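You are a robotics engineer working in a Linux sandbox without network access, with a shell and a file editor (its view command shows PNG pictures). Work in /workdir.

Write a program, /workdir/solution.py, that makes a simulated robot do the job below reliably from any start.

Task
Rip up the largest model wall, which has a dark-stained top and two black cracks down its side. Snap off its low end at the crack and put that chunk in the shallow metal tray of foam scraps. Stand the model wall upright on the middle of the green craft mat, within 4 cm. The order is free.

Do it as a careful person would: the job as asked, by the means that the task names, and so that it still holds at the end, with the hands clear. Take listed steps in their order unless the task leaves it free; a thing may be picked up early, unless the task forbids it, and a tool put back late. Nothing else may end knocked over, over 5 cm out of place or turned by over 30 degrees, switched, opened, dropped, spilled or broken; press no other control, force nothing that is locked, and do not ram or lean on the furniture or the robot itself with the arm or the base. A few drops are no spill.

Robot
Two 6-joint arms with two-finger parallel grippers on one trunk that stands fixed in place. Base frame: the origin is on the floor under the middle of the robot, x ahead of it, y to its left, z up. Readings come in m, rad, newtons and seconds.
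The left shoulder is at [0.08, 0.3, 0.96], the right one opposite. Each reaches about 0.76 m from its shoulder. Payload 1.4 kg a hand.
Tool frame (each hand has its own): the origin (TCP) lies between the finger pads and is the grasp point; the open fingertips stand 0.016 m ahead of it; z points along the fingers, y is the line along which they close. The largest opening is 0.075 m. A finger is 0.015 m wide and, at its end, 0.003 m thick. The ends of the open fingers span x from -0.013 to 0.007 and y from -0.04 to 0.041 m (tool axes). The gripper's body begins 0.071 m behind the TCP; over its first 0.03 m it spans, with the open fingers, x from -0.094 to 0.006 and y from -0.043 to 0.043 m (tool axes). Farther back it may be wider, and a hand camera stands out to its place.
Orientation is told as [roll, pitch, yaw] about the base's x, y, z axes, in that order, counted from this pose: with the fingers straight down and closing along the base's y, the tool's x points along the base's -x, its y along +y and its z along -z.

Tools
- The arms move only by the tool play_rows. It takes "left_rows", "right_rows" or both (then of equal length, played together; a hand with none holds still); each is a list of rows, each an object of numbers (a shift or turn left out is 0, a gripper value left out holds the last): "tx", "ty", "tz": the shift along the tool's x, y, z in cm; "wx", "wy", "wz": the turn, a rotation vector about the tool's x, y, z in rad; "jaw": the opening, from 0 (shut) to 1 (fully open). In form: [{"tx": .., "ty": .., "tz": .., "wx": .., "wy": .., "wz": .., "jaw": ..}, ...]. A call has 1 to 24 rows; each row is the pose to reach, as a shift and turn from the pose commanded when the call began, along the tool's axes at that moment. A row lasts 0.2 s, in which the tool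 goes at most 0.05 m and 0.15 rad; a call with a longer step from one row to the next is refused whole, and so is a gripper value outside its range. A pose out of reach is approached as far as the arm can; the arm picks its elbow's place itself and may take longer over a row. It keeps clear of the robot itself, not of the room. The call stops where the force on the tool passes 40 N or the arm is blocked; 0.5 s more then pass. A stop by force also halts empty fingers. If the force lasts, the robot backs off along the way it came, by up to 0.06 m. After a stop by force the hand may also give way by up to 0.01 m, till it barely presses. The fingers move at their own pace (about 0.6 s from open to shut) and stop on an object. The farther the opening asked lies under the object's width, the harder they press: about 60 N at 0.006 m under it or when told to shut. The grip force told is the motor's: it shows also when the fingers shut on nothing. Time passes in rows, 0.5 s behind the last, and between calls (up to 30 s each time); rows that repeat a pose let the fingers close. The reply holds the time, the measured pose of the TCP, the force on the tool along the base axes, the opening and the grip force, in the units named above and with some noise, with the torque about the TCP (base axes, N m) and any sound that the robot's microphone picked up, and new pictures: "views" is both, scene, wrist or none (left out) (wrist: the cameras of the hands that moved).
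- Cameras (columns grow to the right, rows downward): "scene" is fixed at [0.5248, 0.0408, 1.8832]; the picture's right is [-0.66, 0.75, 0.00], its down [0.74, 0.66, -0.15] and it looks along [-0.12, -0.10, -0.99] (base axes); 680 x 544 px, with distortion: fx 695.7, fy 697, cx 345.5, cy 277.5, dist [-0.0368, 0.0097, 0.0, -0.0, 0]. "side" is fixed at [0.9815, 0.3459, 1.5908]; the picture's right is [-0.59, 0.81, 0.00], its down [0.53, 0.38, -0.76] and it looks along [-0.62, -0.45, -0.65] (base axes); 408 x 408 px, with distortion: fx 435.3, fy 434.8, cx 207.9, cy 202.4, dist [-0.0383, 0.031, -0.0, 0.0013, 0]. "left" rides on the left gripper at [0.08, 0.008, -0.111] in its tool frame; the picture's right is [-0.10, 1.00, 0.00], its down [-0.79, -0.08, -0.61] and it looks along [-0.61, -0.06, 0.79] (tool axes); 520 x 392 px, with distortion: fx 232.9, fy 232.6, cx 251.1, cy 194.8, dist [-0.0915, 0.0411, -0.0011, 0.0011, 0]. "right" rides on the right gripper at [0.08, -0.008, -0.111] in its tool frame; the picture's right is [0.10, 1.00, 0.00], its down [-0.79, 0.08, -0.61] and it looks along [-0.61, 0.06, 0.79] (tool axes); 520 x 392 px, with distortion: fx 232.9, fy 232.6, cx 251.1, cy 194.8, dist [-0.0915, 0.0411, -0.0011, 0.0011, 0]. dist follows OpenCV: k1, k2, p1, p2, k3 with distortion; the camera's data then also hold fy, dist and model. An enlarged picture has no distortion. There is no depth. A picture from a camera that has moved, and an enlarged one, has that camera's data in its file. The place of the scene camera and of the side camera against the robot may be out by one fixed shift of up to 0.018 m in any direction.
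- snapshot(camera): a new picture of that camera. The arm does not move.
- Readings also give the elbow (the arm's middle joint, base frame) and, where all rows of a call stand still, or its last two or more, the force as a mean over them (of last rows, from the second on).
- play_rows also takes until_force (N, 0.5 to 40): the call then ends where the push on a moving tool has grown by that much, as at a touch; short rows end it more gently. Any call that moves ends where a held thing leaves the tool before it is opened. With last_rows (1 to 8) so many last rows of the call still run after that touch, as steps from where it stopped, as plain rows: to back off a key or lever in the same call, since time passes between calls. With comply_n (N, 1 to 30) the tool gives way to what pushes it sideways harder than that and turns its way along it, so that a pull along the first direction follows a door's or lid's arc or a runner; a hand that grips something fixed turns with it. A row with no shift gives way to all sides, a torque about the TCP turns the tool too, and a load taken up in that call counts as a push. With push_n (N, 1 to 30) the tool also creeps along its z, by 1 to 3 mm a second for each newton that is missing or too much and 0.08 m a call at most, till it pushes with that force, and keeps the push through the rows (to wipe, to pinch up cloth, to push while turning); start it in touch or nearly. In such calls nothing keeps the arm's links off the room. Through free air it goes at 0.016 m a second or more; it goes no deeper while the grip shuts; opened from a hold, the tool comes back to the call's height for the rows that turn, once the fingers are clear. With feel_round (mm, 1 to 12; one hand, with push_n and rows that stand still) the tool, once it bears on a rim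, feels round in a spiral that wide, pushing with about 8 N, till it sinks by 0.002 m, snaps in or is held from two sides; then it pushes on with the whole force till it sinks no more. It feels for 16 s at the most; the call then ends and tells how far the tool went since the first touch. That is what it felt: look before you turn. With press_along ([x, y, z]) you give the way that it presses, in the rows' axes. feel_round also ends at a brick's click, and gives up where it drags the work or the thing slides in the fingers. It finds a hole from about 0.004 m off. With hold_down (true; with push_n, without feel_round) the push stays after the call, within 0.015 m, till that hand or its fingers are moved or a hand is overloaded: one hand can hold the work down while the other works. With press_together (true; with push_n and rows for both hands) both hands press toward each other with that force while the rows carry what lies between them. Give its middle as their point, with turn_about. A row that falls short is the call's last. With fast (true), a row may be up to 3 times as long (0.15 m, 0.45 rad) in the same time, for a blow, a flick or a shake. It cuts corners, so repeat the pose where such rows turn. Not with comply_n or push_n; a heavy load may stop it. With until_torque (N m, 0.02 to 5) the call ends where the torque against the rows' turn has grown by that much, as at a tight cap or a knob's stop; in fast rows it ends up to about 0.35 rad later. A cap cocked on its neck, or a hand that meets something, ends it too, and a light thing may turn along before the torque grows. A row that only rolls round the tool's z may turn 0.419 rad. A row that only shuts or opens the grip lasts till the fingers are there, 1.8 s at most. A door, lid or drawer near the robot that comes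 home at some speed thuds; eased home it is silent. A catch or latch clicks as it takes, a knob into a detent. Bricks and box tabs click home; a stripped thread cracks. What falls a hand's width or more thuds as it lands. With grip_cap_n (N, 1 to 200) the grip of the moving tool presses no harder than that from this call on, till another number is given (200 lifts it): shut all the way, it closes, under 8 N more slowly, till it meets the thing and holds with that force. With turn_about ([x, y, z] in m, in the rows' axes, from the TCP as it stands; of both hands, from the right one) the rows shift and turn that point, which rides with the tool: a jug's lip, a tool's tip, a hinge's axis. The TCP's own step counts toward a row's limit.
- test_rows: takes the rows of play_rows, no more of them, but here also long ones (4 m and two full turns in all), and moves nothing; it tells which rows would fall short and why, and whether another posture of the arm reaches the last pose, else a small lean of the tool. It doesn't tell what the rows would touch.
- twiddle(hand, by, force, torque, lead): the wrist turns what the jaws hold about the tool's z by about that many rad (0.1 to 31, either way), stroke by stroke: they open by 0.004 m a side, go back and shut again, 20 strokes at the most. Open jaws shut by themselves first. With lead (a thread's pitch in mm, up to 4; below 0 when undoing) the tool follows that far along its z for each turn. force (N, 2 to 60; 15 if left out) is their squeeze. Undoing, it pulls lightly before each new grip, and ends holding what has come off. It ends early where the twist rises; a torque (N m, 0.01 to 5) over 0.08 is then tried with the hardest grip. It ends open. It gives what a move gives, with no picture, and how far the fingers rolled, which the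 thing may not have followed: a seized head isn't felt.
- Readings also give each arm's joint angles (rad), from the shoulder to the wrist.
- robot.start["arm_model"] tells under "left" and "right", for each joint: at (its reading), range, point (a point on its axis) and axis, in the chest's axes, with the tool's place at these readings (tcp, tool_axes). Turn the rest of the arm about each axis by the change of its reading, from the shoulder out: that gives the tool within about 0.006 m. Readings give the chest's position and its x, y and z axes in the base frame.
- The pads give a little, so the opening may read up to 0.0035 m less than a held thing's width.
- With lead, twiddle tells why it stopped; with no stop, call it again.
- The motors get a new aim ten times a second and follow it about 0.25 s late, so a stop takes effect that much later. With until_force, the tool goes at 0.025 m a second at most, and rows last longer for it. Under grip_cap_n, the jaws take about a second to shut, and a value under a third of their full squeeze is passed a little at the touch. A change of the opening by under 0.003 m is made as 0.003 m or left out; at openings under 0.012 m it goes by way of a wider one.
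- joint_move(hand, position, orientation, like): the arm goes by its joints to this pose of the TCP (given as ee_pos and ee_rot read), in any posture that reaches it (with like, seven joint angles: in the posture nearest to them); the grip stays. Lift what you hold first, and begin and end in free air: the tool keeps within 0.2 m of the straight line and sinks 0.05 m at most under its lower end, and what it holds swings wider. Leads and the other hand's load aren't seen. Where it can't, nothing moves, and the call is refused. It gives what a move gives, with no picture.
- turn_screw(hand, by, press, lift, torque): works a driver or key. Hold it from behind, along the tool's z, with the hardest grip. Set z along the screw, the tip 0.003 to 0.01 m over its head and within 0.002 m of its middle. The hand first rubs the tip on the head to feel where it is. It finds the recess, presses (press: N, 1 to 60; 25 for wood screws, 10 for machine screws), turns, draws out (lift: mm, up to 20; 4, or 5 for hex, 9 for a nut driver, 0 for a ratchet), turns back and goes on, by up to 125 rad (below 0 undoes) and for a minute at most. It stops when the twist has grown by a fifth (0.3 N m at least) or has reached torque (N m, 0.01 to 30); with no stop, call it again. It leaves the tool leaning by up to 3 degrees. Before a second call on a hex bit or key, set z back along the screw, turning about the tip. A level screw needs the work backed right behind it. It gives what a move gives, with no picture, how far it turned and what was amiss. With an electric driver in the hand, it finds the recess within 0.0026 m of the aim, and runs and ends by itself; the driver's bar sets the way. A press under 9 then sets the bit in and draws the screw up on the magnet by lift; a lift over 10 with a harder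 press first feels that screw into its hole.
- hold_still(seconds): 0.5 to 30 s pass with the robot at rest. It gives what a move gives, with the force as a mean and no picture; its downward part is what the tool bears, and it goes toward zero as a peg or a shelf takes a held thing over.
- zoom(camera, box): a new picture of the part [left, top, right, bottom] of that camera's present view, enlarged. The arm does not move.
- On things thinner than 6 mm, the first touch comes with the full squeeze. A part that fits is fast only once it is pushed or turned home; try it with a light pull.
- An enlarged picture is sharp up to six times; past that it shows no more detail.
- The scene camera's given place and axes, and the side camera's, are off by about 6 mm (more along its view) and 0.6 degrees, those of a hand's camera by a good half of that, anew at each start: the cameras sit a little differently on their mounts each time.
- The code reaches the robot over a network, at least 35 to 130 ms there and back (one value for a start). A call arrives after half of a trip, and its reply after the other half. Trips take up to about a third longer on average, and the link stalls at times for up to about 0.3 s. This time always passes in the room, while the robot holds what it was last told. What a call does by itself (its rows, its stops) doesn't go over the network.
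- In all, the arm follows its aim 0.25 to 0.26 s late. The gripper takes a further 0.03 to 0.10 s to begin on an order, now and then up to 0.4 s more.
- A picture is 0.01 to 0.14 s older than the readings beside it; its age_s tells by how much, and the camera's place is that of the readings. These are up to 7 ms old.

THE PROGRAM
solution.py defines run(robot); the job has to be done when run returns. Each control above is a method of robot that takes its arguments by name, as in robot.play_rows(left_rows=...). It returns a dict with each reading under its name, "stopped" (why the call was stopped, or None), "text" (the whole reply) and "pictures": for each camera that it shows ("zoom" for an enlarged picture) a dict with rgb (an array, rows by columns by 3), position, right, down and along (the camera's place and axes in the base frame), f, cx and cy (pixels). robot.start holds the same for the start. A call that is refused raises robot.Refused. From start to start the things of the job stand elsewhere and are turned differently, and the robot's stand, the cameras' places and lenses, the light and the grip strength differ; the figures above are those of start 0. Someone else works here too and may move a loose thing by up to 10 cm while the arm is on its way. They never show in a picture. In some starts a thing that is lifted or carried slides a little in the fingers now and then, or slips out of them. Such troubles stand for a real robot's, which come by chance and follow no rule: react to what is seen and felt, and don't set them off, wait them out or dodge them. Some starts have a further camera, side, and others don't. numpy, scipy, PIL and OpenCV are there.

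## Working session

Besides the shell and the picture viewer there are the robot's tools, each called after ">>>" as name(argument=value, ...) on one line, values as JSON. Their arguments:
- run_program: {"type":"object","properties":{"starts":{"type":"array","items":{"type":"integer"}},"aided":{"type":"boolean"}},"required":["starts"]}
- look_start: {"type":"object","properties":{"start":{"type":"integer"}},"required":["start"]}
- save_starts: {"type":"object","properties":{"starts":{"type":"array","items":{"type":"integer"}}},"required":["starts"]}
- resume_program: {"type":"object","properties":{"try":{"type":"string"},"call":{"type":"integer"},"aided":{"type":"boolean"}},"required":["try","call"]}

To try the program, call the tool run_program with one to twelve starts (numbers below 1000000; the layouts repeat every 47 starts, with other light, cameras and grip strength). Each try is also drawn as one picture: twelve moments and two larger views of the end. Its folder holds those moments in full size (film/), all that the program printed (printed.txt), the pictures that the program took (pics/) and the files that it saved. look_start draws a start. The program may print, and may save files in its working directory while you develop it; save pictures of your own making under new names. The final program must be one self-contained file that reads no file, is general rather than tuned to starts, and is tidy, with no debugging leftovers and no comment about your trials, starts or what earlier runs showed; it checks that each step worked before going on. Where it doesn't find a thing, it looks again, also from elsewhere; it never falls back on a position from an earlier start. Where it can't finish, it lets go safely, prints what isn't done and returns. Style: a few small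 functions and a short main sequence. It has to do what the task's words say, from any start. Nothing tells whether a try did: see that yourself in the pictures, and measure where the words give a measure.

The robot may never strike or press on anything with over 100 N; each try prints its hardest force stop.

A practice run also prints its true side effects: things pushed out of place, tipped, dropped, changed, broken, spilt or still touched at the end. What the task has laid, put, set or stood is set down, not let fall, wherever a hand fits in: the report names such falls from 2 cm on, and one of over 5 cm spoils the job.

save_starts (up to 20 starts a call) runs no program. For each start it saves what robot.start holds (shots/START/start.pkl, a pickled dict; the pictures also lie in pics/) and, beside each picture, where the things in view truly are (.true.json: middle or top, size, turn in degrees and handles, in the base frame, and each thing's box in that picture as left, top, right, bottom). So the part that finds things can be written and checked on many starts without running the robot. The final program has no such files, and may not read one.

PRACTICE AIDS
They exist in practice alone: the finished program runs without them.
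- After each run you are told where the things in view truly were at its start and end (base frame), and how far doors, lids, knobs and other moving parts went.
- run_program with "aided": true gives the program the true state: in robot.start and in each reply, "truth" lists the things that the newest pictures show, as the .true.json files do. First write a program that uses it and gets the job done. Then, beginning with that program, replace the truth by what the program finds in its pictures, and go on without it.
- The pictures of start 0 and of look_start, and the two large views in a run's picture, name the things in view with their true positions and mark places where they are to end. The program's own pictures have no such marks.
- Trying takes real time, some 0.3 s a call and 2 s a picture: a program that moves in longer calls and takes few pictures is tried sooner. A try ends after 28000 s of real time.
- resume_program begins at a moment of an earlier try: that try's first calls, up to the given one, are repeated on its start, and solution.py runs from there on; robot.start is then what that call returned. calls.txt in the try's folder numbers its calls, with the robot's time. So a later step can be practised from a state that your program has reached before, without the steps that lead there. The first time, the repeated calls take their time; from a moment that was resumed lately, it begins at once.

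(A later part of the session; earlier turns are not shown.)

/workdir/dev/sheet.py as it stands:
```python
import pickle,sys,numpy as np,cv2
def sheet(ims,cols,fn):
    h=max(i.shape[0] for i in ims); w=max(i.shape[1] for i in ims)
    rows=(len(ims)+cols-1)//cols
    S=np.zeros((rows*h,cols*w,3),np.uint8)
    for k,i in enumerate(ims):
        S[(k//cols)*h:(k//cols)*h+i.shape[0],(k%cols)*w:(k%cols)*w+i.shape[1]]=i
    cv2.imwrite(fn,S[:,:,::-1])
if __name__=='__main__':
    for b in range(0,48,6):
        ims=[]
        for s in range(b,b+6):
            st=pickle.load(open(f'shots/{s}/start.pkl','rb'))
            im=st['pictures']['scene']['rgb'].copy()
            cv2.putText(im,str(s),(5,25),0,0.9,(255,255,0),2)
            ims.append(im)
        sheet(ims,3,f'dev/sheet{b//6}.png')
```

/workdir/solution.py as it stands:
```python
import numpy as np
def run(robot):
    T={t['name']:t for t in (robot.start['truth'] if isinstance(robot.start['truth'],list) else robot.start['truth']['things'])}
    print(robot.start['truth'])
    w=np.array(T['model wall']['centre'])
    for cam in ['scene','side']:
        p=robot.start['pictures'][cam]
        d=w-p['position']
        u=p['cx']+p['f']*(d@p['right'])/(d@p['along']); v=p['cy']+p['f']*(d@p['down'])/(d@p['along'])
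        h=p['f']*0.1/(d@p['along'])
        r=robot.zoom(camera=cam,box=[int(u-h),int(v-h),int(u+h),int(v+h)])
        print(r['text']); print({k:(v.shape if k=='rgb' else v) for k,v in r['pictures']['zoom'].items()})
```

>>> run_program(starts=[1,4], aided=true)

```text
start 1: the program ran to its end; ended at 0 s after 2 calls; force stops 0; side effects: none; picture: runs/004_start1/film.png
truly, at the start (base frame, m): cracked wall end middle [0.592, -0.066, 0.88], turned -105.0 degrees; scrap tray middle [0.488, 0.176, 0.871], turned 7.0 degrees; model wall middle [0.575, -0.128, 0.895], turned -105.0 degrees; middle of the craft mat top [0.612, -0.204, 0.863], turned 90.0 degrees; red paint brush middle [0.409, -0.182, 0.867], turned 91.0 degrees; black paint bottle middle [0.45, 0.3, 0.909], turned 65.0 degrees; lid middle [0.45, 0.3, 0.953], turned 65.0 degrees; white paint bottle middle [0.458, 0.358, 0.909], turned 77.0 degrees; lid middle [0.458, 0.358, 0.953], turned 77.0 degrees; grey paint bottle middle [0.45, 0.416, 0.909], turned 89.0 degrees; foam offcut middle [0.452, 0.181, 0.869], turned -82.0 degrees; dryer speed switch middle [0.537, -0.426, 0.91], slid to 0.0 (shut 0.0, open 0.02); lid middle [0.45, 0.416, 0.953], turned 89.0 degrees; foam offcut middle [0.461, 0.153, 0.869], turned -83.0 degrees; umber paint bottle middle [0.458, 0.474, 0.909], turned 101.0 degrees; craft mat middle [0.612, -0.204, 0.861], turned 90.0 degrees
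truly, at the end (base frame, m): cracked wall end middle [0.592, -0.066, 0.88], turned -105.0 degrees; scrap tray middle [0.488, 0.176, 0.871], turned 7.0 degrees; model wall middle [0.575, -0.128, 0.895], turned -105.0 degrees; middle of the craft mat top [0.612, -0.204, 0.863], turned 90.0 degrees; red paint brush middle [0.409, -0.182, 0.867], turned 91.0 degrees; black paint bottle middle [0.45, 0.3, 0.909], turned 65.0 degrees; lid middle [0.45, 0.3, 0.953], turned 65.0 degrees; white paint bottle middle [0.458, 0.358, 0.909], turned 77.0 degrees; lid middle [0.458, 0.358, 0.953], turned 77.0 degrees; grey paint bottle middle [0.45, 0.416, 0.909], turned 89.0 degrees; foam offcut middle [0.452, 0.181, 0.869], turned -82.0 degrees; dryer speed switch middle [0.537, -0.426, 0.91], slid to 0.0 (shut 0.0, open 0.02); lid middle [0.45, 0.416, 0.953], turned 89.0 degrees; foam offcut middle [0.461, 0.153, 0.869], turned -83.0 degrees; umber paint bottle middle [0.458, 0.474, 0.909], turned 101.0 degrees; craft mat middle [0.612, -0.204, 0.861], turned 90.0 degrees
truly, parts that move: dryer speed switch slides from 0 (shut) to 20 (open) mm: 0 at the start, 0 to 0 on the way, 0 at the end
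: 0, 'foot_top_z': [0.863, 0.927]}, {'name': 'middle of the craft mat', 'top': [0.612, -0.204, 0.863], 'size': [0.11, 0.11], 'yaw': 90.0}, {'name': 'red paint brush', 'centre': [0.409, -0.182, 0.867], 'size': [0.18, 0.009, 0.009], 'yaw': 91.0, 'tilt': 9, 'foot_top_z': [0.86, 0.874]}, {'name': 'black paint bottle', 'centre': [0.45, 0.3, 0.909], 'size': [0.036, 0.036, 0.098], 'yaw': 65.0, 'tilt': 0, 'foot_top_z': [0.86, 0.958]}, {'name': 'lid', 'centre': [0.45, 0.3, 0.953], 'size': [0.024, 0.024, 0.016], 'yaw': 65.0, 'tilt': 0, 'foot_top_z': [0.945, 0.961]}, {'name': 'white paint bottle', 'centre': [0.458, 0.358, 0.909], 'size': [0.036, 0.036, 0.098], 'yaw': 77.0, 'tilt': 0, 'foot_top_z': [0.86, 0.958]}, {'name': 'lid', 'centre': [0.458, 0.358, 0.953], 'size': [0.024, 0.024, 0.016], 'yaw': 77.0, 'tilt': 0, 'foot_top_z': [0.945, 0.961]}, {'name': 'grey paint bottle', 'centre': [0.45, 0.416, 0.909], 'size': [0.036, 0.036, 0.098], 'yaw': 89.0, 'tilt': 0, 'foot_top_z': [0.86, 0.958]}, {'name': 'foam offcut', 'centre': [0.452, 0.181, 0.869], 'size': [0.019, 0.017, 0.011], 'yaw': -82.0, 'tilt': 0, 'foot_top_z': [0.864, 0.875]}, {'name': 'dryer speed switch', 'centre': [0.537, -0.426, 0.91], 'handles': [[0.537, -0.426, 0.911]], 'moves': 'slides', 'axis': [-0.1, 0.98, -0.16], 'now': 0.0, 'shut_open': [0.0, 0.02]}, {'name': 'lid', 'centre': [0.45, 0.416, 0.953], 'size': [0.024, 0.024, 0.016], 'yaw': 89.0, 'tilt': 0, 'foot_top_z': [0.945, 0.961]}, {'name': 'foam offcut', 'centre': [0.461, 0.153, 0.869], 'size': [0.022, 0.014, 0.011], 'yaw': -83.0, 'tilt': 0, 'foot_top_z': [0.864, 0.875]}, {'name': 'umber paint bottle', 'centre': [0.458, 0.474, 0.909], 'size': [0.036, 0.036, 0.098], 'yaw': 101.0, 'tilt': 0, 'foot_top_z': [0.86, 0.958]}, {'name': 'craft mat', 'centre': [0.612, -0.204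, 0.861], 'size': [0.649, 0.518, 0.003], 'yaw': 90.0, 'tilt': 0, 'foot_top_z': [0.86, 0.863]}]
3.86 times; it has an f, cx and cy of its own
{'position': array([0.165 , 0.0365, 1.7974]), 'right': array([-0.1338, -0.991 ,  0.    ]), 'down': array([-0.9253,  0.1249, -0.3581]), 'along': array([ 0.3549, -0.0479, -0.9337]), 'f': 2715.9, 'cx': 45.5, 'cy': 485.4, 'age_s': 0.069, 'rgb': (545, 680, 3)}
4.45 times; it has an f, cx and cy of its own
{'position': array([0.7113, 0.4794, 1.6417]), 'right': array([-0.8435,  0.5371,  0.    ]), 'down': array([ 0.4106,  0.6449, -0.6446]), 'along': array([-0.3462, -0.5437, -0.7645]), 'f': 1917.1, 'cx': 634.5, 'cy': 136.2, 'age_s': 0.036, 'rgb': (408, 408, 3)}

start 4: the program ran to its end; ended at 0 s after 2 calls; force stops 0; side effects: none; picture: runs/004_start4/film.png
truly, at the start (base frame, m): cracked wall end middle [0.599, -0.099, 0.88], turned -164.0 degrees; scrap tray middle [0.49, 0.201, 0.871], turned -22.0 degrees; model wall middle [0.537, -0.117, 0.895], turned -164.0 degrees; middle of the craft mat top [0.562, -0.204, 0.863], turned 90.0 degrees; foam offcut middle [0.455, 0.194, 0.869], turned -112.0 degrees; foam offcut middle [0.461, 0.224, 0.869], turned -112.0 degrees; black paint bottle middle [0.4, 0.3, 0.909], turned 65.0 degrees; lid middle [0.4, 0.3, 0.953], turned 65.0 degrees; red paint brush middle [0.359, -0.182, 0.867], turned 91.0 degrees; white paint bottle middle [0.408, 0.358, 0.909], turned 77.0 degrees; foam offcut middle [0.38, 0.082, 0.861], turned 140.0 degrees; foam offcut middle [0.523, 0.176, 0.869], turned -112.0 degrees; lid middle [0.408, 0.358, 0.953], turned 77.0 degrees; dryer speed switch middle [0.487, -0.426, 0.91], slid to 0.0 (shut 0.0, open 0.02); small model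 wall middle [0.52, 0.33, 0.889], turned -84.0 degrees; craft mat middle [0.562, -0.204, 0.861], turned 90.0 degrees
truly, at the end (base frame, m): cracked wall end middle [0.599, -0.099, 0.88], turned -164.0 degrees; scrap tray middle [0.49, 0.201, 0.871], turned -22.0 degrees; model wall middle [0.537, -0.117, 0.895], turned -164.0 degrees; middle of the craft mat top [0.562, -0.204, 0.863], turned 90.0 degrees; foam offcut middle [0.455, 0.194, 0.869], turned -112.0 degrees; foam offcut middle [0.461, 0.224, 0.869], turned -112.0 degrees; black paint bottle middle [0.4, 0.3, 0.909], turned 65.0 degrees; lid middle [0.4, 0.3, 0.953], turned 65.0 degrees; red paint brush middle [0.359, -0.182, 0.867], turned 91.0 degrees; white paint bottle middle [0.408, 0.358, 0.909], turned 77.0 degrees; foam offcut middle [0.38, 0.082, 0.861], turned 140.0 degrees; foam offcut middle [0.523, 0.176, 0.869], turned -112.0 degrees; lid middle [0.408, 0.358, 0.953], turned 77.0 degrees; dryer speed switch middle [0.487, -0.426, 0.91], slid to 0.0 (shut 0.0, open 0.02); small model wall middle [0.52, 0.33, 0.889], turned -84.0 degrees; craft mat middle [0.562, -0.204, 0.861], turned 90.0 degrees
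truly, parts that move: dryer speed switch slides from 0 (shut) to 20 (open) mm: 0 at the start, 0 to 0 on the way, 0 at the end
'foot_top_z': [0.863, 0.927]}, {'name': 'middle of the craft mat', 'top': [0.562, -0.204, 0.863], 'size': [0.11, 0.11], 'yaw': 90.0}, {'name': 'foam offcut', 'centre': [0.455, 0.194, 0.869], 'size': [0.022, 0.014, 0.011], 'yaw': -112.0, 'tilt': 0, 'foot_top_z': [0.864, 0.875]}, {'name': 'foam offcut', 'centre': [0.461, 0.224, 0.869], 'size': [0.019, 0.017, 0.011], 'yaw': -112.0, 'tilt': 0, 'foot_top_z': [0.864, 0.875]}, {'name': 'black paint bottle', 'centre': [0.4, 0.3, 0.909], 'size': [0.036, 0.036, 0.098], 'yaw': 65.0, 'tilt': 0, 'foot_top_z': [0.86, 0.958]}, {'name': 'lid', 'centre': [0.4, 0.3, 0.953], 'size': [0.024, 0.024, 0.016], 'yaw': 65.0, 'tilt': 0, 'foot_top_z': [0.945, 0.961]}, {'name': 'red paint brush', 'centre': [0.359, -0.182, 0.867], 'size': [0.18, 0.009, 0.009], 'yaw': 91.0, 'tilt': 9, 'foot_top_z': [0.86, 0.874]}, {'name': 'white paint bottle', 'centre': [0.408, 0.358, 0.909], 'size': [0.036, 0.036, 0.098], 'yaw': 77.0, 'tilt': 0, 'foot_top_z': [0.86, 0.958]}, {'name': 'foam offcut', 'centre': [0.38, 0.082, 0.861], 'size': [0.008, 0.004, 0.003], 'yaw': 140.0, 'tilt': 0, 'foot_top_z': [0.86, 0.863]}, {'name': 'foam offcut', 'centre': [0.523, 0.176, 0.869], 'size': [0.021, 0.016, 0.011], 'yaw': -112.0, 'tilt': 0, 'foot_top_z': [0.864, 0.875]}, {'name': 'lid', 'centre': [0.408, 0.358, 0.953], 'size': [0.024, 0.024, 0.016], 'yaw': 77.0, 'tilt': 0, 'foot_top_z': [0.945, 0.961]}, {'name': 'dryer speed switch', 'centre': [0.487, -0.426, 0.91], 'handles': [[0.487, -0.426, 0.911]], 'moves': 'slides', 'axis': [-0.1, 0.98, -0.16], 'now': 0.0, 'shut_open': [0.0, 0.02]}, {'name': 'small model wall', 'centre': [0.52, 0.33, 0.889], 'size':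 [0.096, 0.032, 0.058], 'yaw': -84.0, 'tilt': 0, 'foot_top_z': [0.86, 0.918]}, {'name': 'craft mat', 'centre': [0.562, -0.204, 0.861], 'size': [0.649, 0.518, 0.003], 'yaw': 90.0, 'tilt': 0, 'foot_top_z': [0.86, 0.863]}]
3.73 times; it has an f, cx and cy of its own
{'position': array([ 0.3622, -0.1612,  1.8077]), 'right': array([ 0.7037, -0.7105,  0.    ]), 'down': array([-0.6929, -0.6863, -0.2213]), 'along': array([ 0.1572,  0.1557, -0.9752]), 'f': 2528.8, 'cx': 91.1, 'cy': 136.1, 'age_s': 0.072, 'rgb': (545, 680, 3)}
3.14 times; it has an f, cx and cy of its own
{'position': array([ 1.1118, -0.0953,  1.4141]), 'right': array([0.127 , 0.9919, 0.    ]), 'down': array([ 0.5327, -0.0682, -0.8436]), 'along': array([-0.8368,  0.1071, -0.537 ]), 'f': 1527.9, 'cx': 397.9, 'cy': -64.8, 'age_s': 0.105, 'rgb': (408, 408, 3)}
```

```bash
cd /workdir; ls -R runs | head -60; cat runs/004_start1/calls.txt; python3 - <<'E'
import sys; sys.path.insert(0,'dev')
from sheet import sheet
import cv2,glob
ims=[cv2.imread(f)[:,:,::-1] for f in sorted(glob.glob('runs/004_start*/pics/*zoom*.png'))]
print(len(ims))
ims=[cv2.resize(i,None,fx=544/i.shape[0],fy=544/i.shape[0],interpolation=cv2.INTER_CUBIC) for i in ims]
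sheet(ims,2,'dev/tmp.png')
E
```

```text
runs:
004_start1
004_start4

runs/004_start1:
calls.txt
film
film.png
pics
printed.txt
solution.py

runs/004_start1/film:
00_0s.png
01_0s.png
02_0s.png
03_0s.png
04_0s.png
05_0s.png
06_0s.png
07_0s.png
08_0s.png
09_0s.png
10_0s.png
11_0s.png

runs/004_start1/pics:
000_left.json
000_left.png
000_right.json
000_right.png
000_scene.json
000_scene.png
000_side.json
000_side.png
001_zoom.json
001_zoom.png
002_zoom.json
002_zoom.png

runs/004_start4:
calls.txt
film
film.png
pics
printed.txt
solution.py

runs/004_start4/film:
00_0s.png
01_0s.png
02_0s.png
03_0s.png
04_0s.png
05_0s.png
06_0s.png
07_0s.png
08_0s.png
09_0s.png
10_0s.png
1 0.1 s zoom
2 0.2 s zoom
4
```

View /workdir/dev/tmp.png

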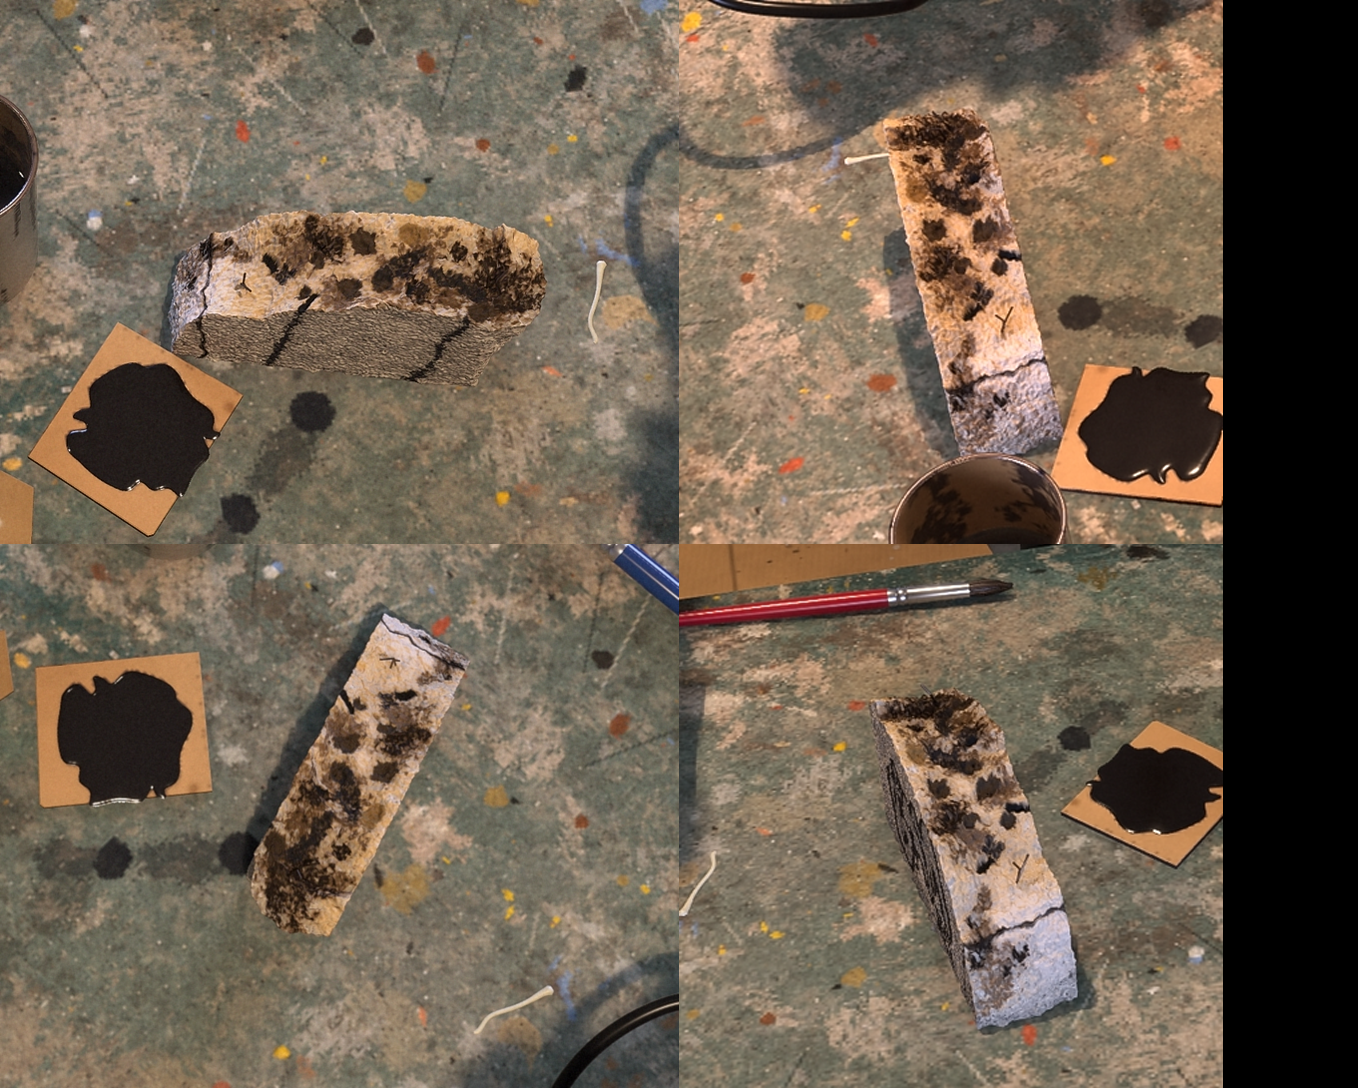

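```bash
cd /workdir; cat > dev/kin.py <<'E'
import numpy as np
from scipy.spatial.transform import Rotation as Rot
DOWN=np.diag([-1.,1.,-1.])
def rot(v): return Rot.from_rotvec(v).as_matrix()
def rotvec(R): return Rot.from_matrix(R).as_rotvec()
def frame(R,p):
    T=np.eye(4); T[:3,:3]=R; T[:3,3]=p; return T
def rodr(a,q):
    K=np.array([[0,-a[2],a[1]],[a[2],0,-a[0]],[-a[1],a[0],0]])
    return np.eye(3)+np.sin(q)*K+(1-np.cos(q))*K@K
class Kin:
    def __init__(s,start,side):
        m=start['arm_model'][side]; k=[0,1,3,4,5,6]; c=np.array(start['chest position'])
        s.at=np.array(m['at'])[k]; s.lo,s.hi=np.array(m['range'])[k].T
        s.pt=np.array(m['point'])[k]+c; s.ax=np.array(m['axis'])[k]; s.ax/=np.linalg.norm(s.ax,axis=1)[:,None]
        s.tool=frame(Rot.from_matrix(np.array(m['tool_axes']).T).as_matrix(),np.array(m['tcp'])+c)
    def fk(s,q):
        T=np.eye(4); P=[];A=[]
        for a,p,d in zip(s.ax,s.pt,q-s.at):
            A.append(T[:3,:3]@a); P.append(T[:3,:3]@p+T[:3,3])
            R=rodr(a,d); T=T@frame(R,p-R@p)
        return T@s.tool,np.array(P),np.array(A)
    def ik(s,G,q=None):
        q=s.at.copy() if q is None else q.copy()
        for i in range(40):
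            T,P,A=s.fk(q)
            e=np.r_[G[:3,3]-T[:3,3],0.2*rotvec(G[:3,:3]@T[:3,:3].T)]
            if np.linalg.norm(e)<2e-4: break
            J=np.c_[np.cross(A,T[:3,3]-P),0.2*A].T
            d=J.T@np.linalg.solve(J@J.T+1e-4*np.eye(6),e)
            q=np.clip(q+d*min(1,0.5/np.abs(d).max()),s.lo,s.hi)
        ok=np.linalg.norm(e)<1e-3
        return q,(min((q-s.lo).min(),(s.hi-q).min()) if ok else -np.linalg.norm(e))
def tool_pose(p,cam_dir,tilt,lean=0):
    """camera side towards heading cam_dir; tilt>0: fingers point towards the camera side"""
    R=rot([0,0,cam_dir-np.pi])@rot([lean,0,0])@rot([0,tilt,0])@DOWN
    return frame(R,p)
E
cat > dev/reach.py <<'E'
import sys; sys.path.insert(0,'dev')
from kin import *
import pickle
st=pickle.load(open('shots/0/start.pkl','rb'))
K={s:Kin(st,s) for s in ['left','right']}
print(tool_pose([0,0,0],np.pi,0.5).round(2))
def table(side,p):
    print(side,p,' rows: tilt; cols: cam_dir 0..345')
    print('     '+' '.join(f'{d:4d}' for d in range(0,360,15)))
    for t in range(-60,76,15):
        o=[]
        for d in range(0,360,15):
            q,m=K[side].ik(tool_pose(p,np.radians(d),np.radians(t)))
            o.append(f'{np.degrees(m):4.0f}' if m>0 else '   .')
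        print(f'{t:4d} '+' '.join(o))
table('right',[0.55,-0.12,0.905]); table('right',[0.66,-0.15,0.905]); table('right',[0.47,-0.16,0.905]);table('left',[0.47,-0.06,0.885]);table('left',[0.54,-0.12,0.885]); table('left',[0.6,0.15,0.885])
E
python3 dev/reach.py
```

```text
[[-0.88  0.   -0.48  0.  ]
 [ 0.    1.    0.    0.  ]
 [ 0.48  0.   -0.88  0.  ]
 [ 0.    0.    0.    1.  ]]
right [0.55, -0.12, 0.905]  rows: tilt; cols: cam_dir 0..345
        0   15   30   45   60   75   90  105  120  135  150  165  180  195  210  225  240  255  270  285  300  315  330  345
 -60    .    .    .    .    .    .    .    .    .   30   38   51   65   62   62   61   46   35   29    .    .    .    .    .
 -45    .    .    .    .    .    .    .    .    .   28   50   60   71   76   76   68   57   44   20    .    .    .    .    .
 -30    .    .    .    .    .    .    .    .    .   14   29   39   45   48   47   44   36   25    8    .    .    .    .    .
 -15    .    .    .    .    .    .    .    .    .    .    .    .    .    6    .    .    .    .    .    .    .    .    .    .
   0    .    .    .    .    .    .    .    .    .    .    .    .    .    .    .    .    .    .    .    .    .    .    .    .
  15    .    .    .    .    .    0    8    .    .    .    .    .    .    .    .    .    .    .    .    .    .   12    .    .
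  30    .    .    .    .    .    2   18    .    .    .    .    .    .    .    .    .    .    .    .    .    .   15    .    .
  45    .    .    .    .    .    1   23    .    .    .    .    .    .    .    .    .    .    .    .    .    .   16    .    .
  60    .    .    .    .    .    .   25    .    .    .    .    .    .    .    .    .    .    .    .    .    .   15    .    .
  75    .    .    .    .    .    .   13    .    .    .    .    .    .    .    .    .    .    .    .    .    .    7    .    .
right [0.66, -0.15, 0.905]  rows: tilt; cols: cam_dir 0..345
        0   15   30   45   60   75   90  105  120  135  150  165  180  195  210  225  240  255  270  285  300  315  330  345
 -60    .    .    .    .    .    .    .    .    .    .   44   58   73   76   71   56   43    .    .    .    .    .    .    .
 -45    .    .    .    .    .    .    .    .    .    .    .   41   51   54   50   38    .    .    .    .    .    .    .    .
 -30    .    .    .    .    .    .    .    .    .    .    .    .    .    .    .    .    .    .    .    .    .    .    .    .
 -15    .    .    .    .    .    .    .    .    .    .    .    .    .    .    .    .    .    .    .    .    .    .    .    .
   0    .    .    .    .    .    .    .    .    .    .    .    .    .    .    .    .    .    .    .    .    .    .    .    .
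  15    .    .    .    .    .    .    .    .    .    .    .    .    .    .    .    .    .    .    .    .    .    .    .    .
  30    .    .    .    .    .    .    .    .    .    .    .    .    .    .    .    .    .    .    .    .    .    .    .    .
  45    .    .    .    .    .    .    .    .    .    .    .    .    .    .    .    .    .    .    .    .    .    .    .    .
  60    .    .    .    .    .    .    .    .    .    .    .    .    .    .    .    .    .    .    .    .    .    .    .    .
  75    .    .    .    .    .    .    .    .    .    .    .    .    .    .    .    .    .    .    .    .    .    .    .    .
right [0.47, -0.16, 0.905]  rows: tilt; cols: cam_dir 0..345
        0   15   30   45   60   75   90  105  120  135  150  165  180  195  210  225  240  255  270  285  300  315  330  345
 -60    .    .    .    .    .    .    .    .   17   29   37   48   42   39   40   44   43   33   28    1    .    .    .    .
 -45    .    .    .    .    .    .    .    0   22   42   51   60   57   55   56   60   55   48   32   11    .    .    .    .
 -30    .    .    .    .    .    .    .    9   22   34   44   51   56   59   58   54   48   39   28   16    4    .    .    .
 -15    .    .    .    .    .    .    8   15   19   24   28   31   33   34   34   33   30   26   22   17   12    1    .    .
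   0    .    .    .    .    .    .   15   17   15   13   11    9    8    7    8    9   10   12   14   16   18    7    .    .
  15    .    .    .    .    .    4   20   18    9    .    .    .    .    .    .    .    .    .    4   13   22   12    .    .
  30    .    .    .    .    .    7   25   16    0    .    .    .    .    .    .    .    .    .    .    8   24   16    .    .
  45    .    .    .    .    .    8   30   12    .    .    .    .    .    .    .    .    .    .    .    .   23   19    .    .
  60    .    .    .    .    .    5   28    2    .    .    .    .    .    .    .    .    .    .    .    .   18   21    .    .
  75    .    .    .    .    .    .   14    .    .    .    .    .    .    .    .    .    .    .    .    .    2   13    .    .
left [0.47, -0.06, 0.885]  rows: tilt; cols: cam_dir 0..345
        0   15   30   45   60   75   90  105  120  135  150  165  180  195  210  225  240  255  270  285  300  315  330  345
 -60    .    .    .    .    .   31   40   52   67   67   68   60   45   34   23    .    .    .    .    .    .    .    .    .
 -45    .    .    .    .    .   29   51   61   73   78   77   67   56   41   11    .    .    .    .    .    .    .    .    .
 -30    .    .    .    .    .    6   28   39   45   48   47   42   34   20    .    .    .    .    .    .    .    .    .    .
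 -15    .    .    .    .    .    .    .    .    .    .    .    .    .    .    .    .    .    .    .    .    .    .    .    .
   0    .    .    .    .    .    .    .    .    .    .    .    .    .    .    .    .    .    .    .    .    .    .    .    .
  15    .    2    .    .    .    .    .    .    .    .    .    .    .    .    .    .    .    9    .    .    .    .    .    .
  30    .    3   11    .    .    .    .    .    .    .    .    .    .    .    .    .    .   12    .    .    .    .    .    .
  45    .    2   19    .    .    .    .    .    .    .    .    .    .    .    .    .    .   13    .    .    .    .    .    .
  60    .    .   25    .    .    .    .    .    .    .    .    .    .    .    .    .    .   11    .    .    .    .    .    .
  75    .    .    .    .    .    .    .    .    .    .    .    .    .    .    .    .    .    .    .    .    .    .    .    .
left [0.54, -0.12, 0.885]  rows: tilt; cols: cam_dir 0..345
        0   15   30   45   60   75   90  105  120  135  150  165  180  195  210  225  240  255  270  285  300  315  330  345
 -60    .    .    .    .    .    .   36   53   68   70   69   61   47    .    .    .    .    .    .    .    .    .    .    .
 -45    .    .    .    .    .    .    .    .   38   45   43   30    .    .    .    .    .    .    .    .    .    .    .    .
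 -30    .    .    .    .    .    .    .    .    .    .    .    .    .    .    .    .    .    .    .    .    .    .    .    .
 -15    .    .    .    .    .    .    .    .    .    .    .    .    .    .    .    .    .    .    .    .    .    .    .    .
   0    .    .    .    .    .    .    .    .    .    .    .    .    .    .    .    .    .    .    .    .    .    .    .    .
  15    .    .    .    .    .    .    .    .    .    .    .    .    .    .    .    .    .    .    .    .    .    .    .    .
  30    .    .    .    .    .    .    .    .    .    .    .    .    .    .    .    .    .    .    .    .    .    .    .    .
  45    .    .    .    .    .    .    .    .    .    .    .    .    .    .    .    .    .    .    .    .    .    .    .    .
  60    .    .    .    .    .    .    .    .    .    .    .    .    .    .    .    .    .    .    .    .    .    .    .    .
  75    .    .    .    .    .    .    .    .    .    .    .    .    .    .    .    .    .    .    .    .    .    .    .    .
left [0.6, 0.15, 0.885]  rows: tilt; cols: cam_dir 0..345
        0   15   30   45   60   75   90  105  120  135  150  165  180  195  210  225  240  255  270  285  300  315  330  345
 -60    .    .    .    .    .    .    .   33   43   57   72   71   71   56   42   32    .    .    .    .    .    .    .    .
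 -45    .    .    .    .    .    .    .   32   53   64   74   76   73   64   52   30    .    .    .    .    .    .    .    .
 -30    .    .    .    .    .    .    .    .   25   37   42   44   42   36   24    .    .    .    .    .    .    .    .    .
 -15    .    .    .    .    .    .    .    .    .    .    .    .    .    .    .    .    .    .    .    .    .    .    .    .
   0    .    .    .    .    .    .    .    .    .    .    .    .    .    .    .    .    .    .    .    .    .    .    .    .
  15    .    .    .    1    .    .    .    .    .    .    .    .    .    .    .    .    .    .    .    3    .    .    .    .
  30    .    .    .    8    .    .    .    .    .    .    .    .    .    .    .    .    .    .    .    7    .    .    .    .
  45    .    .    .    8    .    .    .    .    .    .    .    .    .    .    .    .    .    .    .    6    .    .    .    .
  60    .    .    .    4    .    .    .    .    .    .    .    .    .    .    .    .    .    .    .    2    .    .    .    .
  75    .    .    .    .    .    .    .    .    .    .    .    .    .    .    .    .    .    .    .    .    .    .    .    .
```

```bash
cd /workdir; cat > dev/truth.py <<'E'
import json,pickle
def truth(s):
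    T={}
    for c in ['left','right','side','scene']:
        for t in json.load(open(f'/workdir/shots/{s}/pics/000_{c}.true.json'))['things']: T[t['name']]=t
    return T
def start(s): return pickle.load(open(f'/workdir/shots/{s}/start.pkl','rb'))
E
cat > dev/reach2.py <<'E'
import sys; sys.path.insert(0,'dev')
from kin import *
from truth import *
st=start(0)
K={s:Kin(st,s) for s in ['left','right']}
for s in range(47):
    w=truth(s)['model wall']; c=np.array(w['centre']); y=np.radians(w['yaw']); ax=np.array([np.cos(y),np.sin(y),0])
    out=[]
    for side in ['right','left']:
        best=None
        hd=np.arctan2(c[1]-(0.3 if side=='left' else -0.3),c[0]-0.06)
        cands=[]
        for flip in (0,np.pi):
            if np.cos(y+flip-hd)>0.6: continue
            for lean in (0,-10,10,-20,20,-30,30):
                for t in (0,-15,-30,-45,-55,15,30,45):
                    for u in (0.01,-0.02,0.035):
                        cands.append((abs(lean)+abs(t)*0.1+abs(u-0.01)*100,flip,lean,t,u))
        for cost,flip,lean,t,u in sorted(cands):
            p=c+u*ax; p[2]=0.905
            G=tool_pose(p,y+flip,np.radians(t),np.radians(lean))
            wp=G[:3,3]-0.044*G[:3,0]-0.17*G[:3,2]
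            if np.linalg.norm(wp-np.array([0.08,0.3 if side=='left' else -0.3,0.96]))>0.6: continue
            q,m=K[side].ik(G)
            if m>0.1: best=(round(np.degrees(y+flip)%360),t,lean,u,round(np.degrees(m))); break
        out.append(best)
    print(s,c[:2],w['yaw'],out,flush=True)
E
time python3 dev/reach2.py
```

```text
0 [ 0.521 -0.131] -20.0 [(160, -15, 0, 0.01, 16), (160, -45, 0, 0.01, 23)]
1 [ 0.575 -0.128] -105.0 [(255, -30, 0, 0.01, 16), (75, -45, 30, 0.01, 17)]
2 [ 0.561 -0.178] -85.0 [(275, 0, -10, 0.01, 17), (95, -55, 20, -0.02, 40)]
3 [ 0.512 -0.144] -8.0 [(172, -15, 0, 0.01, 22), (172, -55, 0, 0.01, 42)]
4 [ 0.537 -0.117] -164.0 [(196, -15, 0, 0.01, 20), (196, -55, -10, 0.01, 30)]
5 [ 0.431 -0.001] 3.0 [(183, -15, 0, 0.01, 21), (183, -15, 0, 0.01, 20)]
6 [ 0.369 -0.035] 170.0 [(170, 0, 0, 0.01, 18), (170, -15, 0, 0.01, 28)]
7 [ 0.544 -0.125] -168.0 [(192, -15, 0, 0.01, 19), (192, -55, -10, 0.01, 31)]
8 [ 0.543 -0.067] -77.0 [(103, 0, 10, 0.01, 15), (103, -45, 0, 0.01, 29)]
9 [ 0.503 -0.102] 166.0 [(166, -15, 0, 0.01, 22), (166, -45, 0, 0.01, 58)]
10 [ 0.585 -0.083] 10.0 [(190, -30, 0, 0.01, 31), (190, -55, -10, 0.01, 32)]
11 [ 0.629 -0.146] -60.0 [(300, 0, -20, 0.01, 16), (120, -55, 20, -0.02, 23)]
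12 [ 0.422 -0.055] 3.0 [(183, -15, 0, 0.01, 30), (183, -30, 0, 0.01, 34)]
13 [ 0.55  -0.122] -138.0 [(222, -15, 0, 0.01, 13), None]
14 [ 0.62  -0.204] -159.0 [(201, -30, 0, 0.01, 39), None]
15 [ 0.461 -0.164] 6.0 [(186, 0, 0, 0.01, 8), (186, -55, 0, -0.02, 27)]
16 [ 0.627 -0.094] -168.0 [(192, -45, 0, 0.01, 66), (192, -55, -20, 0.01, 24)]
17 [ 0.682 -0.142] 10.0 [(190, -45, 0, 0.01, 22), None]
18 [ 0.508 -0.16 ] -60.0 [(300, 0, 0, 0.01, 11), (120, -55, 0, 0.01, 55)]
19 [ 0.56  -0.155] -100.0 [(80, 15, 0, 0.01, 11), (80, -45, 30, 0.01, 24)]
20 [ 0.655 -0.055] 163.0 [(163, -55, 0, 0.01, 40), (163, -55, 0, 0.01, 29)]
21 [ 0.501 -0.086] -14.0 [(166, -15, 0, 0.01, 16), (166, -45, 0, 0.01, 58)]
22 [ 0.522 -0.148] 71.0 [(251, -15, 0, 0.01, 15), (251, 45, -20, 0.01, 14)]
23 [ 0.621 -0.129] -123.0 [(237, -45, 0, 0.01, 50), None]
24 [ 0.54  -0.119] -121.0 [(239, -15, 0, 0.01, 13), (239, 0, -30, 0.01, 17)]
25 [ 0.454 -0.144] -38.0 [(142, 0, 0, 0.01, 13), (142, -45, 0, 0.01, 61)]
26 [ 0.493 -0.059] 124.0 [(124, 0, 10, 0.01, 23), (124, -30, 0, 0.01, 39)]
27 [ 0.574 -0.111] -110.0 [(250, -30, 0, 0.01, 22), (70, -45, 30, 0.01, 22)]
28 [ 0.458 -0.141] -80.0 [(280, 0, 0, 0.01, 17), (100, -45, 0, 0.01, 50)]
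29 [ 0.5   -0.081] -169.0 [(191, -15, 0, 0.01, 25), (191, -45, 0, 0.01, 34)]
30 [ 0.542 -0.115] -99.0 [(81, 15, 0, 0.01, 7), (81, -55, 10, -0.02, 26)]
31 [ 0.518 -0.046] 10.0 [(190, -30, 0, 0.01, 43), (190, -45, 0, 0.01, 42)]
32 [ 0.54  -0.062] 118.0 [(118, 0, 10, 0.01, 10), (118, -45, 0, 0.01, 59)]
33 [ 0.525 -0.041] 1.0 [(181, -30, 0, 0.01, 38), (181, -45, 0, 0.01, 52)]
34 [ 0.488 -0.121] -121.0 [(239, -15, 0, 0.01, 27), (239, 15, -20, 0.01, 21)]
35 [ 0.484 -0.126] -172.0 [(188, -15, 0, 0.01, 32), (188, -55, 0, 0.01, 41)]
36 [ 0.641 -0.097] -109.0 [(251, -55, 0, 0.01, 35), None]
37 [ 0.565 -0.077] 179.0 [(179, -30, 0, 0.01, 39), (179, -45, 0, 0.01, 24)]
38 [ 0.652 -0.13 ] 19.0 [(199, -45, 0, 0.01, 49), None]
39 [ 0.537 -0.154] -166.0 [(194, -15, 0, 0.01, 24), (194, -55, -20, 0.01, 36)]
40 [ 0.636 -0.17 ] -94.0 [(86, 0, 20, 0.01, 16), None]
41 [ 0.453 -0.1  ] -150.0 [(210, 0, 0, 0.01, 8), (30, 15, 10, 0.01, 13)]
42 [ 0.492 -0.13 ] -111.0 [(249, -15, 0, 0.01, 24), (249, 45, -10, 0.01, 12)]
43 [ 0.604 -0.119] 154.0 [(154, -45, 0, 0.01, 47), (154, -55, 0, 0.01, 38)]
44 [ 0.515 -0.214] -80.0 [(280, 0, 0, 0.01, 11), (100, -55, 10, -0.02, 40)]
45 [0.455 0.01 ] -166.0 [(194, -15, 0, 0.01, 21), (194, -15, 0, 0.01, 18)]
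46 [ 0.621 -0.147] 15.0 [(195, -45, 0, 0.01, 67), None]
real	0m10.138s
user	0m10.245s
sys	0m0.067s
```

```bash
cd /workdir; cat > dev/arm.py <<'E'
def hand_pose(r,side):
    return frame(Rot.from_euler('xyz',r[side+'_ee_rot']).as_matrix()@DOWN,r[side+'_ee_pos'])
def between(A,B,t):
    return frame(A[:3,:3]@rot(t*rotvec(A[:3,:3].T@B[:3,:3])),A[:3,3]+t*(B[:3,3]-A[:3,3]))
def row(D,jaw=None):
    r=dict(zip(('tx','ty','tz','wx','wy','wz'),map(float,np.r_[100*D[:3,3],rotvec(D[:3,:3])])))
    if jaw is not None: r['jaw']=float(jaw)
    return r
class Arm:
    def __init__(s,robot,side):
        s.robot=robot; s.side=side; s.kin=Kin(robot.start,side); s.r=robot.start
    @property
    def pose(s): return hand_pose(s.r,s.side)
    def play(s,rows,**k):
        s.r=s.robot.play_rows(**{s.side+'_rows':rows},**k); return s.r
    def go(s,G,step=0.03,turn=0.12,jaw=None,**k):
        A=s.pose; D=np.linalg.inv(A)@G
        n=max(1,int(np.ceil(max(np.linalg.norm(D[:3,3])/step,np.linalg.norm(rotvec(D[:3,:3]))/turn))))
        for i in range(0,n,24):
            B=np.linalg.inv(between(np.eye(4),D,i/n))
            s.play([row(B@between(np.eye(4),D,j/n),jaw) for j in range(i+1,min(n,i+24)+1)],**k)
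            if s.r['stopped']: break
        return s.r
    def jaw(s,v,**k): return s.play([{'jaw':v}],**k)
def moved(T,d):
    T=T.copy(); T[:3,3]+=d; return T
def zoom_on(robot,cam,p,pt,rad):
    d=pt-p['position']; z=d@p['along']
    u=p['cx']+p['f']*(d@p['right'])/z; v=p['cy']+p['f']*(d@p['down'])/z; h=p['f']*rad/z
    H,W=p['rgb'].shape[:2]
    return robot.zoom(camera=cam,box=[int(max(0,u-h)),int(max(0,v-h)),int(min(W,u+h)),int(min(H,v+h))])
E
cat > dev/tour.py <<'E'
def run(robot):
    T={t['name']:t for t in robot.start['truth']}
    w=np.array(T['model wall']['centre'])
    A={s:Arm(robot,s) for s in ('left','right')}
    for s,a in A.items():
        a.go(moved(a.pose,[-0.03,0,0.15]))
    for cam in ('scene','side'):
        zoom_on(robot,cam,robot.start['pictures'][cam],w,0.085)
    for s,a in A.items():
        home=a.pose
        for d in range(60,330,35):
            for t in (-30,-5,25):
                G=tool_pose([0,0,0],np.radians(d),np.radians(t))
                R=G[:3,:3]
                ray=R@np.array([-np.sin(0.33),0,np.cos(0.33)])
                c=w+[0,0,0.015]-0.245*ray
                G[:3,3]=c-R@np.array([0.08,0,-0.111])
                q,m=a.kin.ik(G)
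                if m<0.05 or G[2,3]<0.975: continue
                t0=a.pose
                r=a.go(G,step=0.045,turn=0.14,views='wrist')
                print(s,d,t,G[:3,3].round(3),(a.pose[:3,3]-G[:3,3]).round(4),rotvec(a.pose[:3,:3]@G[:3,:3].T).round(3),r['stopped'],r[s+'_force'])
                zoom_on(robot,s,r['pictures'][s],w+[0,0,0.01],0.105)
        a.go(home)
    print(r['text'])
E
cat dev/kin.py dev/arm.py dev/tour.py > solution.py
```

```text
(no output)
```

>>> run_program(starts=[21], aided=true)

```text
start 21: the program ran to its end; ended at 18 s after 14 calls; force stops 0; side effects: none; picture: runs/005_start21/film.png
truly, at the start (base frame, m): cracked wall end middle [0.439, -0.07, 0.88], turned -14.0 degrees; scrap tray middle [0.41, 0.243, 0.871], turned 161.0 degrees; model wall middle [0.501, -0.086, 0.895], turned -14.0 degrees; middle of the craft mat top [0.562, -0.154, 0.863], turned 90.0 degrees; foam offcut middle [0.376, 0.266, 0.869], turned 71.0 degrees; dryer heat switch middle [0.481, -0.324, 0.902], slid to 0.01 (shut 0.0, open 0.02); dryer speed switch middle [0.487, -0.376, 0.91], slid to 0.0 (shut 0.0, open 0.02); black paint bottle middle [0.4, 0.35, 0.909], turned 65.0 degrees; foam offcut middle [0.44, 0.222, 0.869], turned 71.0 degrees; foam offcut middle [0.445, 0.252, 0.869], turned 71.0 degrees; lid middle [0.4, 0.35, 0.953], turned 65.0 degrees; hair dryer middle [0.537, -0.369, 0.9], turned 6.0 degrees; red paint brush middle [0.359, -0.132, 0.867], turned 91.0 degrees; white paint bottle middle [0.408, 0.408, 0.909], turned 77.0 degrees; lid middle [0.408, 0.408, 0.953], turned 77.0 degrees; long palette middle [0.443, 0.084, 0.864], turned 90.0 degrees
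truly, at the end (base frame, m): cracked wall end middle [0.439, -0.07, 0.88], turned -14.0 degrees; scrap tray middle [0.41, 0.243, 0.871], turned 161.0 degrees; model wall middle [0.501, -0.086, 0.895], turned -14.0 degrees; middle of the craft mat top [0.562, -0.154, 0.863], turned 90.0 degrees; dryer heat switch middle [0.481, -0.324, 0.902], slid to 0.01 (shut 0.0, open 0.02); dryer speed switch middle [0.487, -0.376, 0.91], slid to 0.0 (shut 0.0, open 0.02); lid middle [0.4, 0.35, 0.953], turned 65.0 degrees; foam offcut middle [0.376, 0.266, 0.869], turned 71.0 degrees; black paint bottle middle [0.4, 0.35, 0.909], turned 65.0 degrees; red paint brush middle [0.359, -0.132, 0.867], turned 91.0 degrees; hair dryer middle [0.537, -0.369, 0.9], turned 6.0 degrees; foam offcut middle [0.38, 0.132, 0.861], turned 140.0 degrees; foam offcut middle [0.44, 0.222, 0.869], turned 71.0 degrees; foam offcut middle [0.445, 0.252, 0.869], turned 71.0 degrees; white paint bottle middle [0.408, 0.408, 0.909], turned 77.0 degrees; craft mat middle [0.562, -0.154, 0.861], turned 90.0 degrees
truly, parts that move: dryer heat switch slides from 0 (shut) to 20 (open) mm: 10 at the start, 10 to 10 on the way, 10 at the end; dryer speed switch slides from 0 (shut) to 20 (open) mm: 0 at the start, 0 to 0 on the way, 0 at the end
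left 130 -30 [ 0.463 -0.04   1.015] [0.0004 0.0004 0.0025] [0.01  0.001 0.01 ] None [-1.3, 1.3, -0.2]
right 165 -30 [ 0.443 -0.071  1.015] [-0.0019 -0.0047  0.0056] [ 0.006 -0.009  0.004] None [-5.9, -6.5, -3.9]
right 200 -30 [ 0.445 -0.106  1.015] [ 0.001   0.0032 -0.0034] [-0.016  0.    -0.011] None [4.9, 3.4, 2.4]
right 235 -30 [ 0.467 -0.135  1.015] [-0.0012 -0.0005  0.003 ] [ 0.011 -0.017 -0.003] None [-5.5, -1.0, -2.2]
time_s: 15.3
left_ee_pos: [0.2745, 0.247, 1.0303]
left_ee_rot: [-0.007, -0.012, -0.01]
left_force: [2.1, -1.6, 2.3]
left_moment: [-0.01, -0.03, 0.01]
left_gripper_width: 0.075
left_finger_force: 0.1
left_joint angles: [0.201, -0.026, 0.0, 1.651, 1.504, 1.566, 0.19]
left_elbow: [0.0731, 0.2971, 1.2241]
right_ee_pos: [0.4655, -0.1355, 1.0179]
right_ee_rot: [-0.009, -0.543, 0.962]
right_force: [-5.5, -1.0, -2.2]
right_moment: [-0.05, -0.03, -0.07]
right_gripper_width: 0.075
right_finger_force: 0.1
right_joint angles: [0.323, 0.374, 0.0, 1.262, 1.051, 1.264, -0.567]
right_elbow: [0.1699, -0.263, 1.206]
right joints allow a turn about the tool's z of: [2.793, -1.396]
chest position: [-0.0, -0.0001, 0.9601]
chest axes: [[1.0, 0.0, 0.0], [0.0, 1.0, 0.0], [0.0, 0.0, 1.0]]
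```

```bash
cd /workdir; ls runs/005_start21/pics/*.png; cat > dev/show.py <<'E'
import sys; sys.path.insert(0,'/workdir/dev')
from sheet import sheet
import cv2,glob
cols=int(sys.argv[1]); H=int(sys.argv[2])
fs=sys.argv[3:]
ims=[]
for f in fs:
    i=cv2.imread(f)[:,:,::-1]
    i=cv2.resize(i,None,fx=H/i.shape[0],fy=H/i.shape[0],interpolation=cv2.INTER_AREA if H<i.shape[0] else cv2.INTER_CUBIC)
    cv2.putText(i,f.split('/')[-1][:-4],(4,16),0,0.55,(255,255,0),1)
    ims.append(i)
sheet(ims,cols,'/workdir/dev/tmp.png')
E
python3 dev/show.py 4 392 $(ls runs/005_start21/pics/*.png | tail -8)
```

```text
runs/005_start21/pics/000_left.png
runs/005_start21/pics/000_right.png
runs/005_start21/pics/000_scene.png
runs/005_start21/pics/000_side.png
runs/005_start21/pics/003_zoom.png
runs/005_start21/pics/004_zoom.png
runs/005_start21/pics/005_left.png
runs/005_start21/pics/007_zoom.png
runs/005_start21/pics/009_right.png
runs/005_start21/pics/011_zoom.png
runs/005_start21/pics/012_right.png
runs/005_start21/pics/013_zoom.png
runs/005_start21/pics/014_right.png
runs/005_start21/pics/015_zoom.png
```

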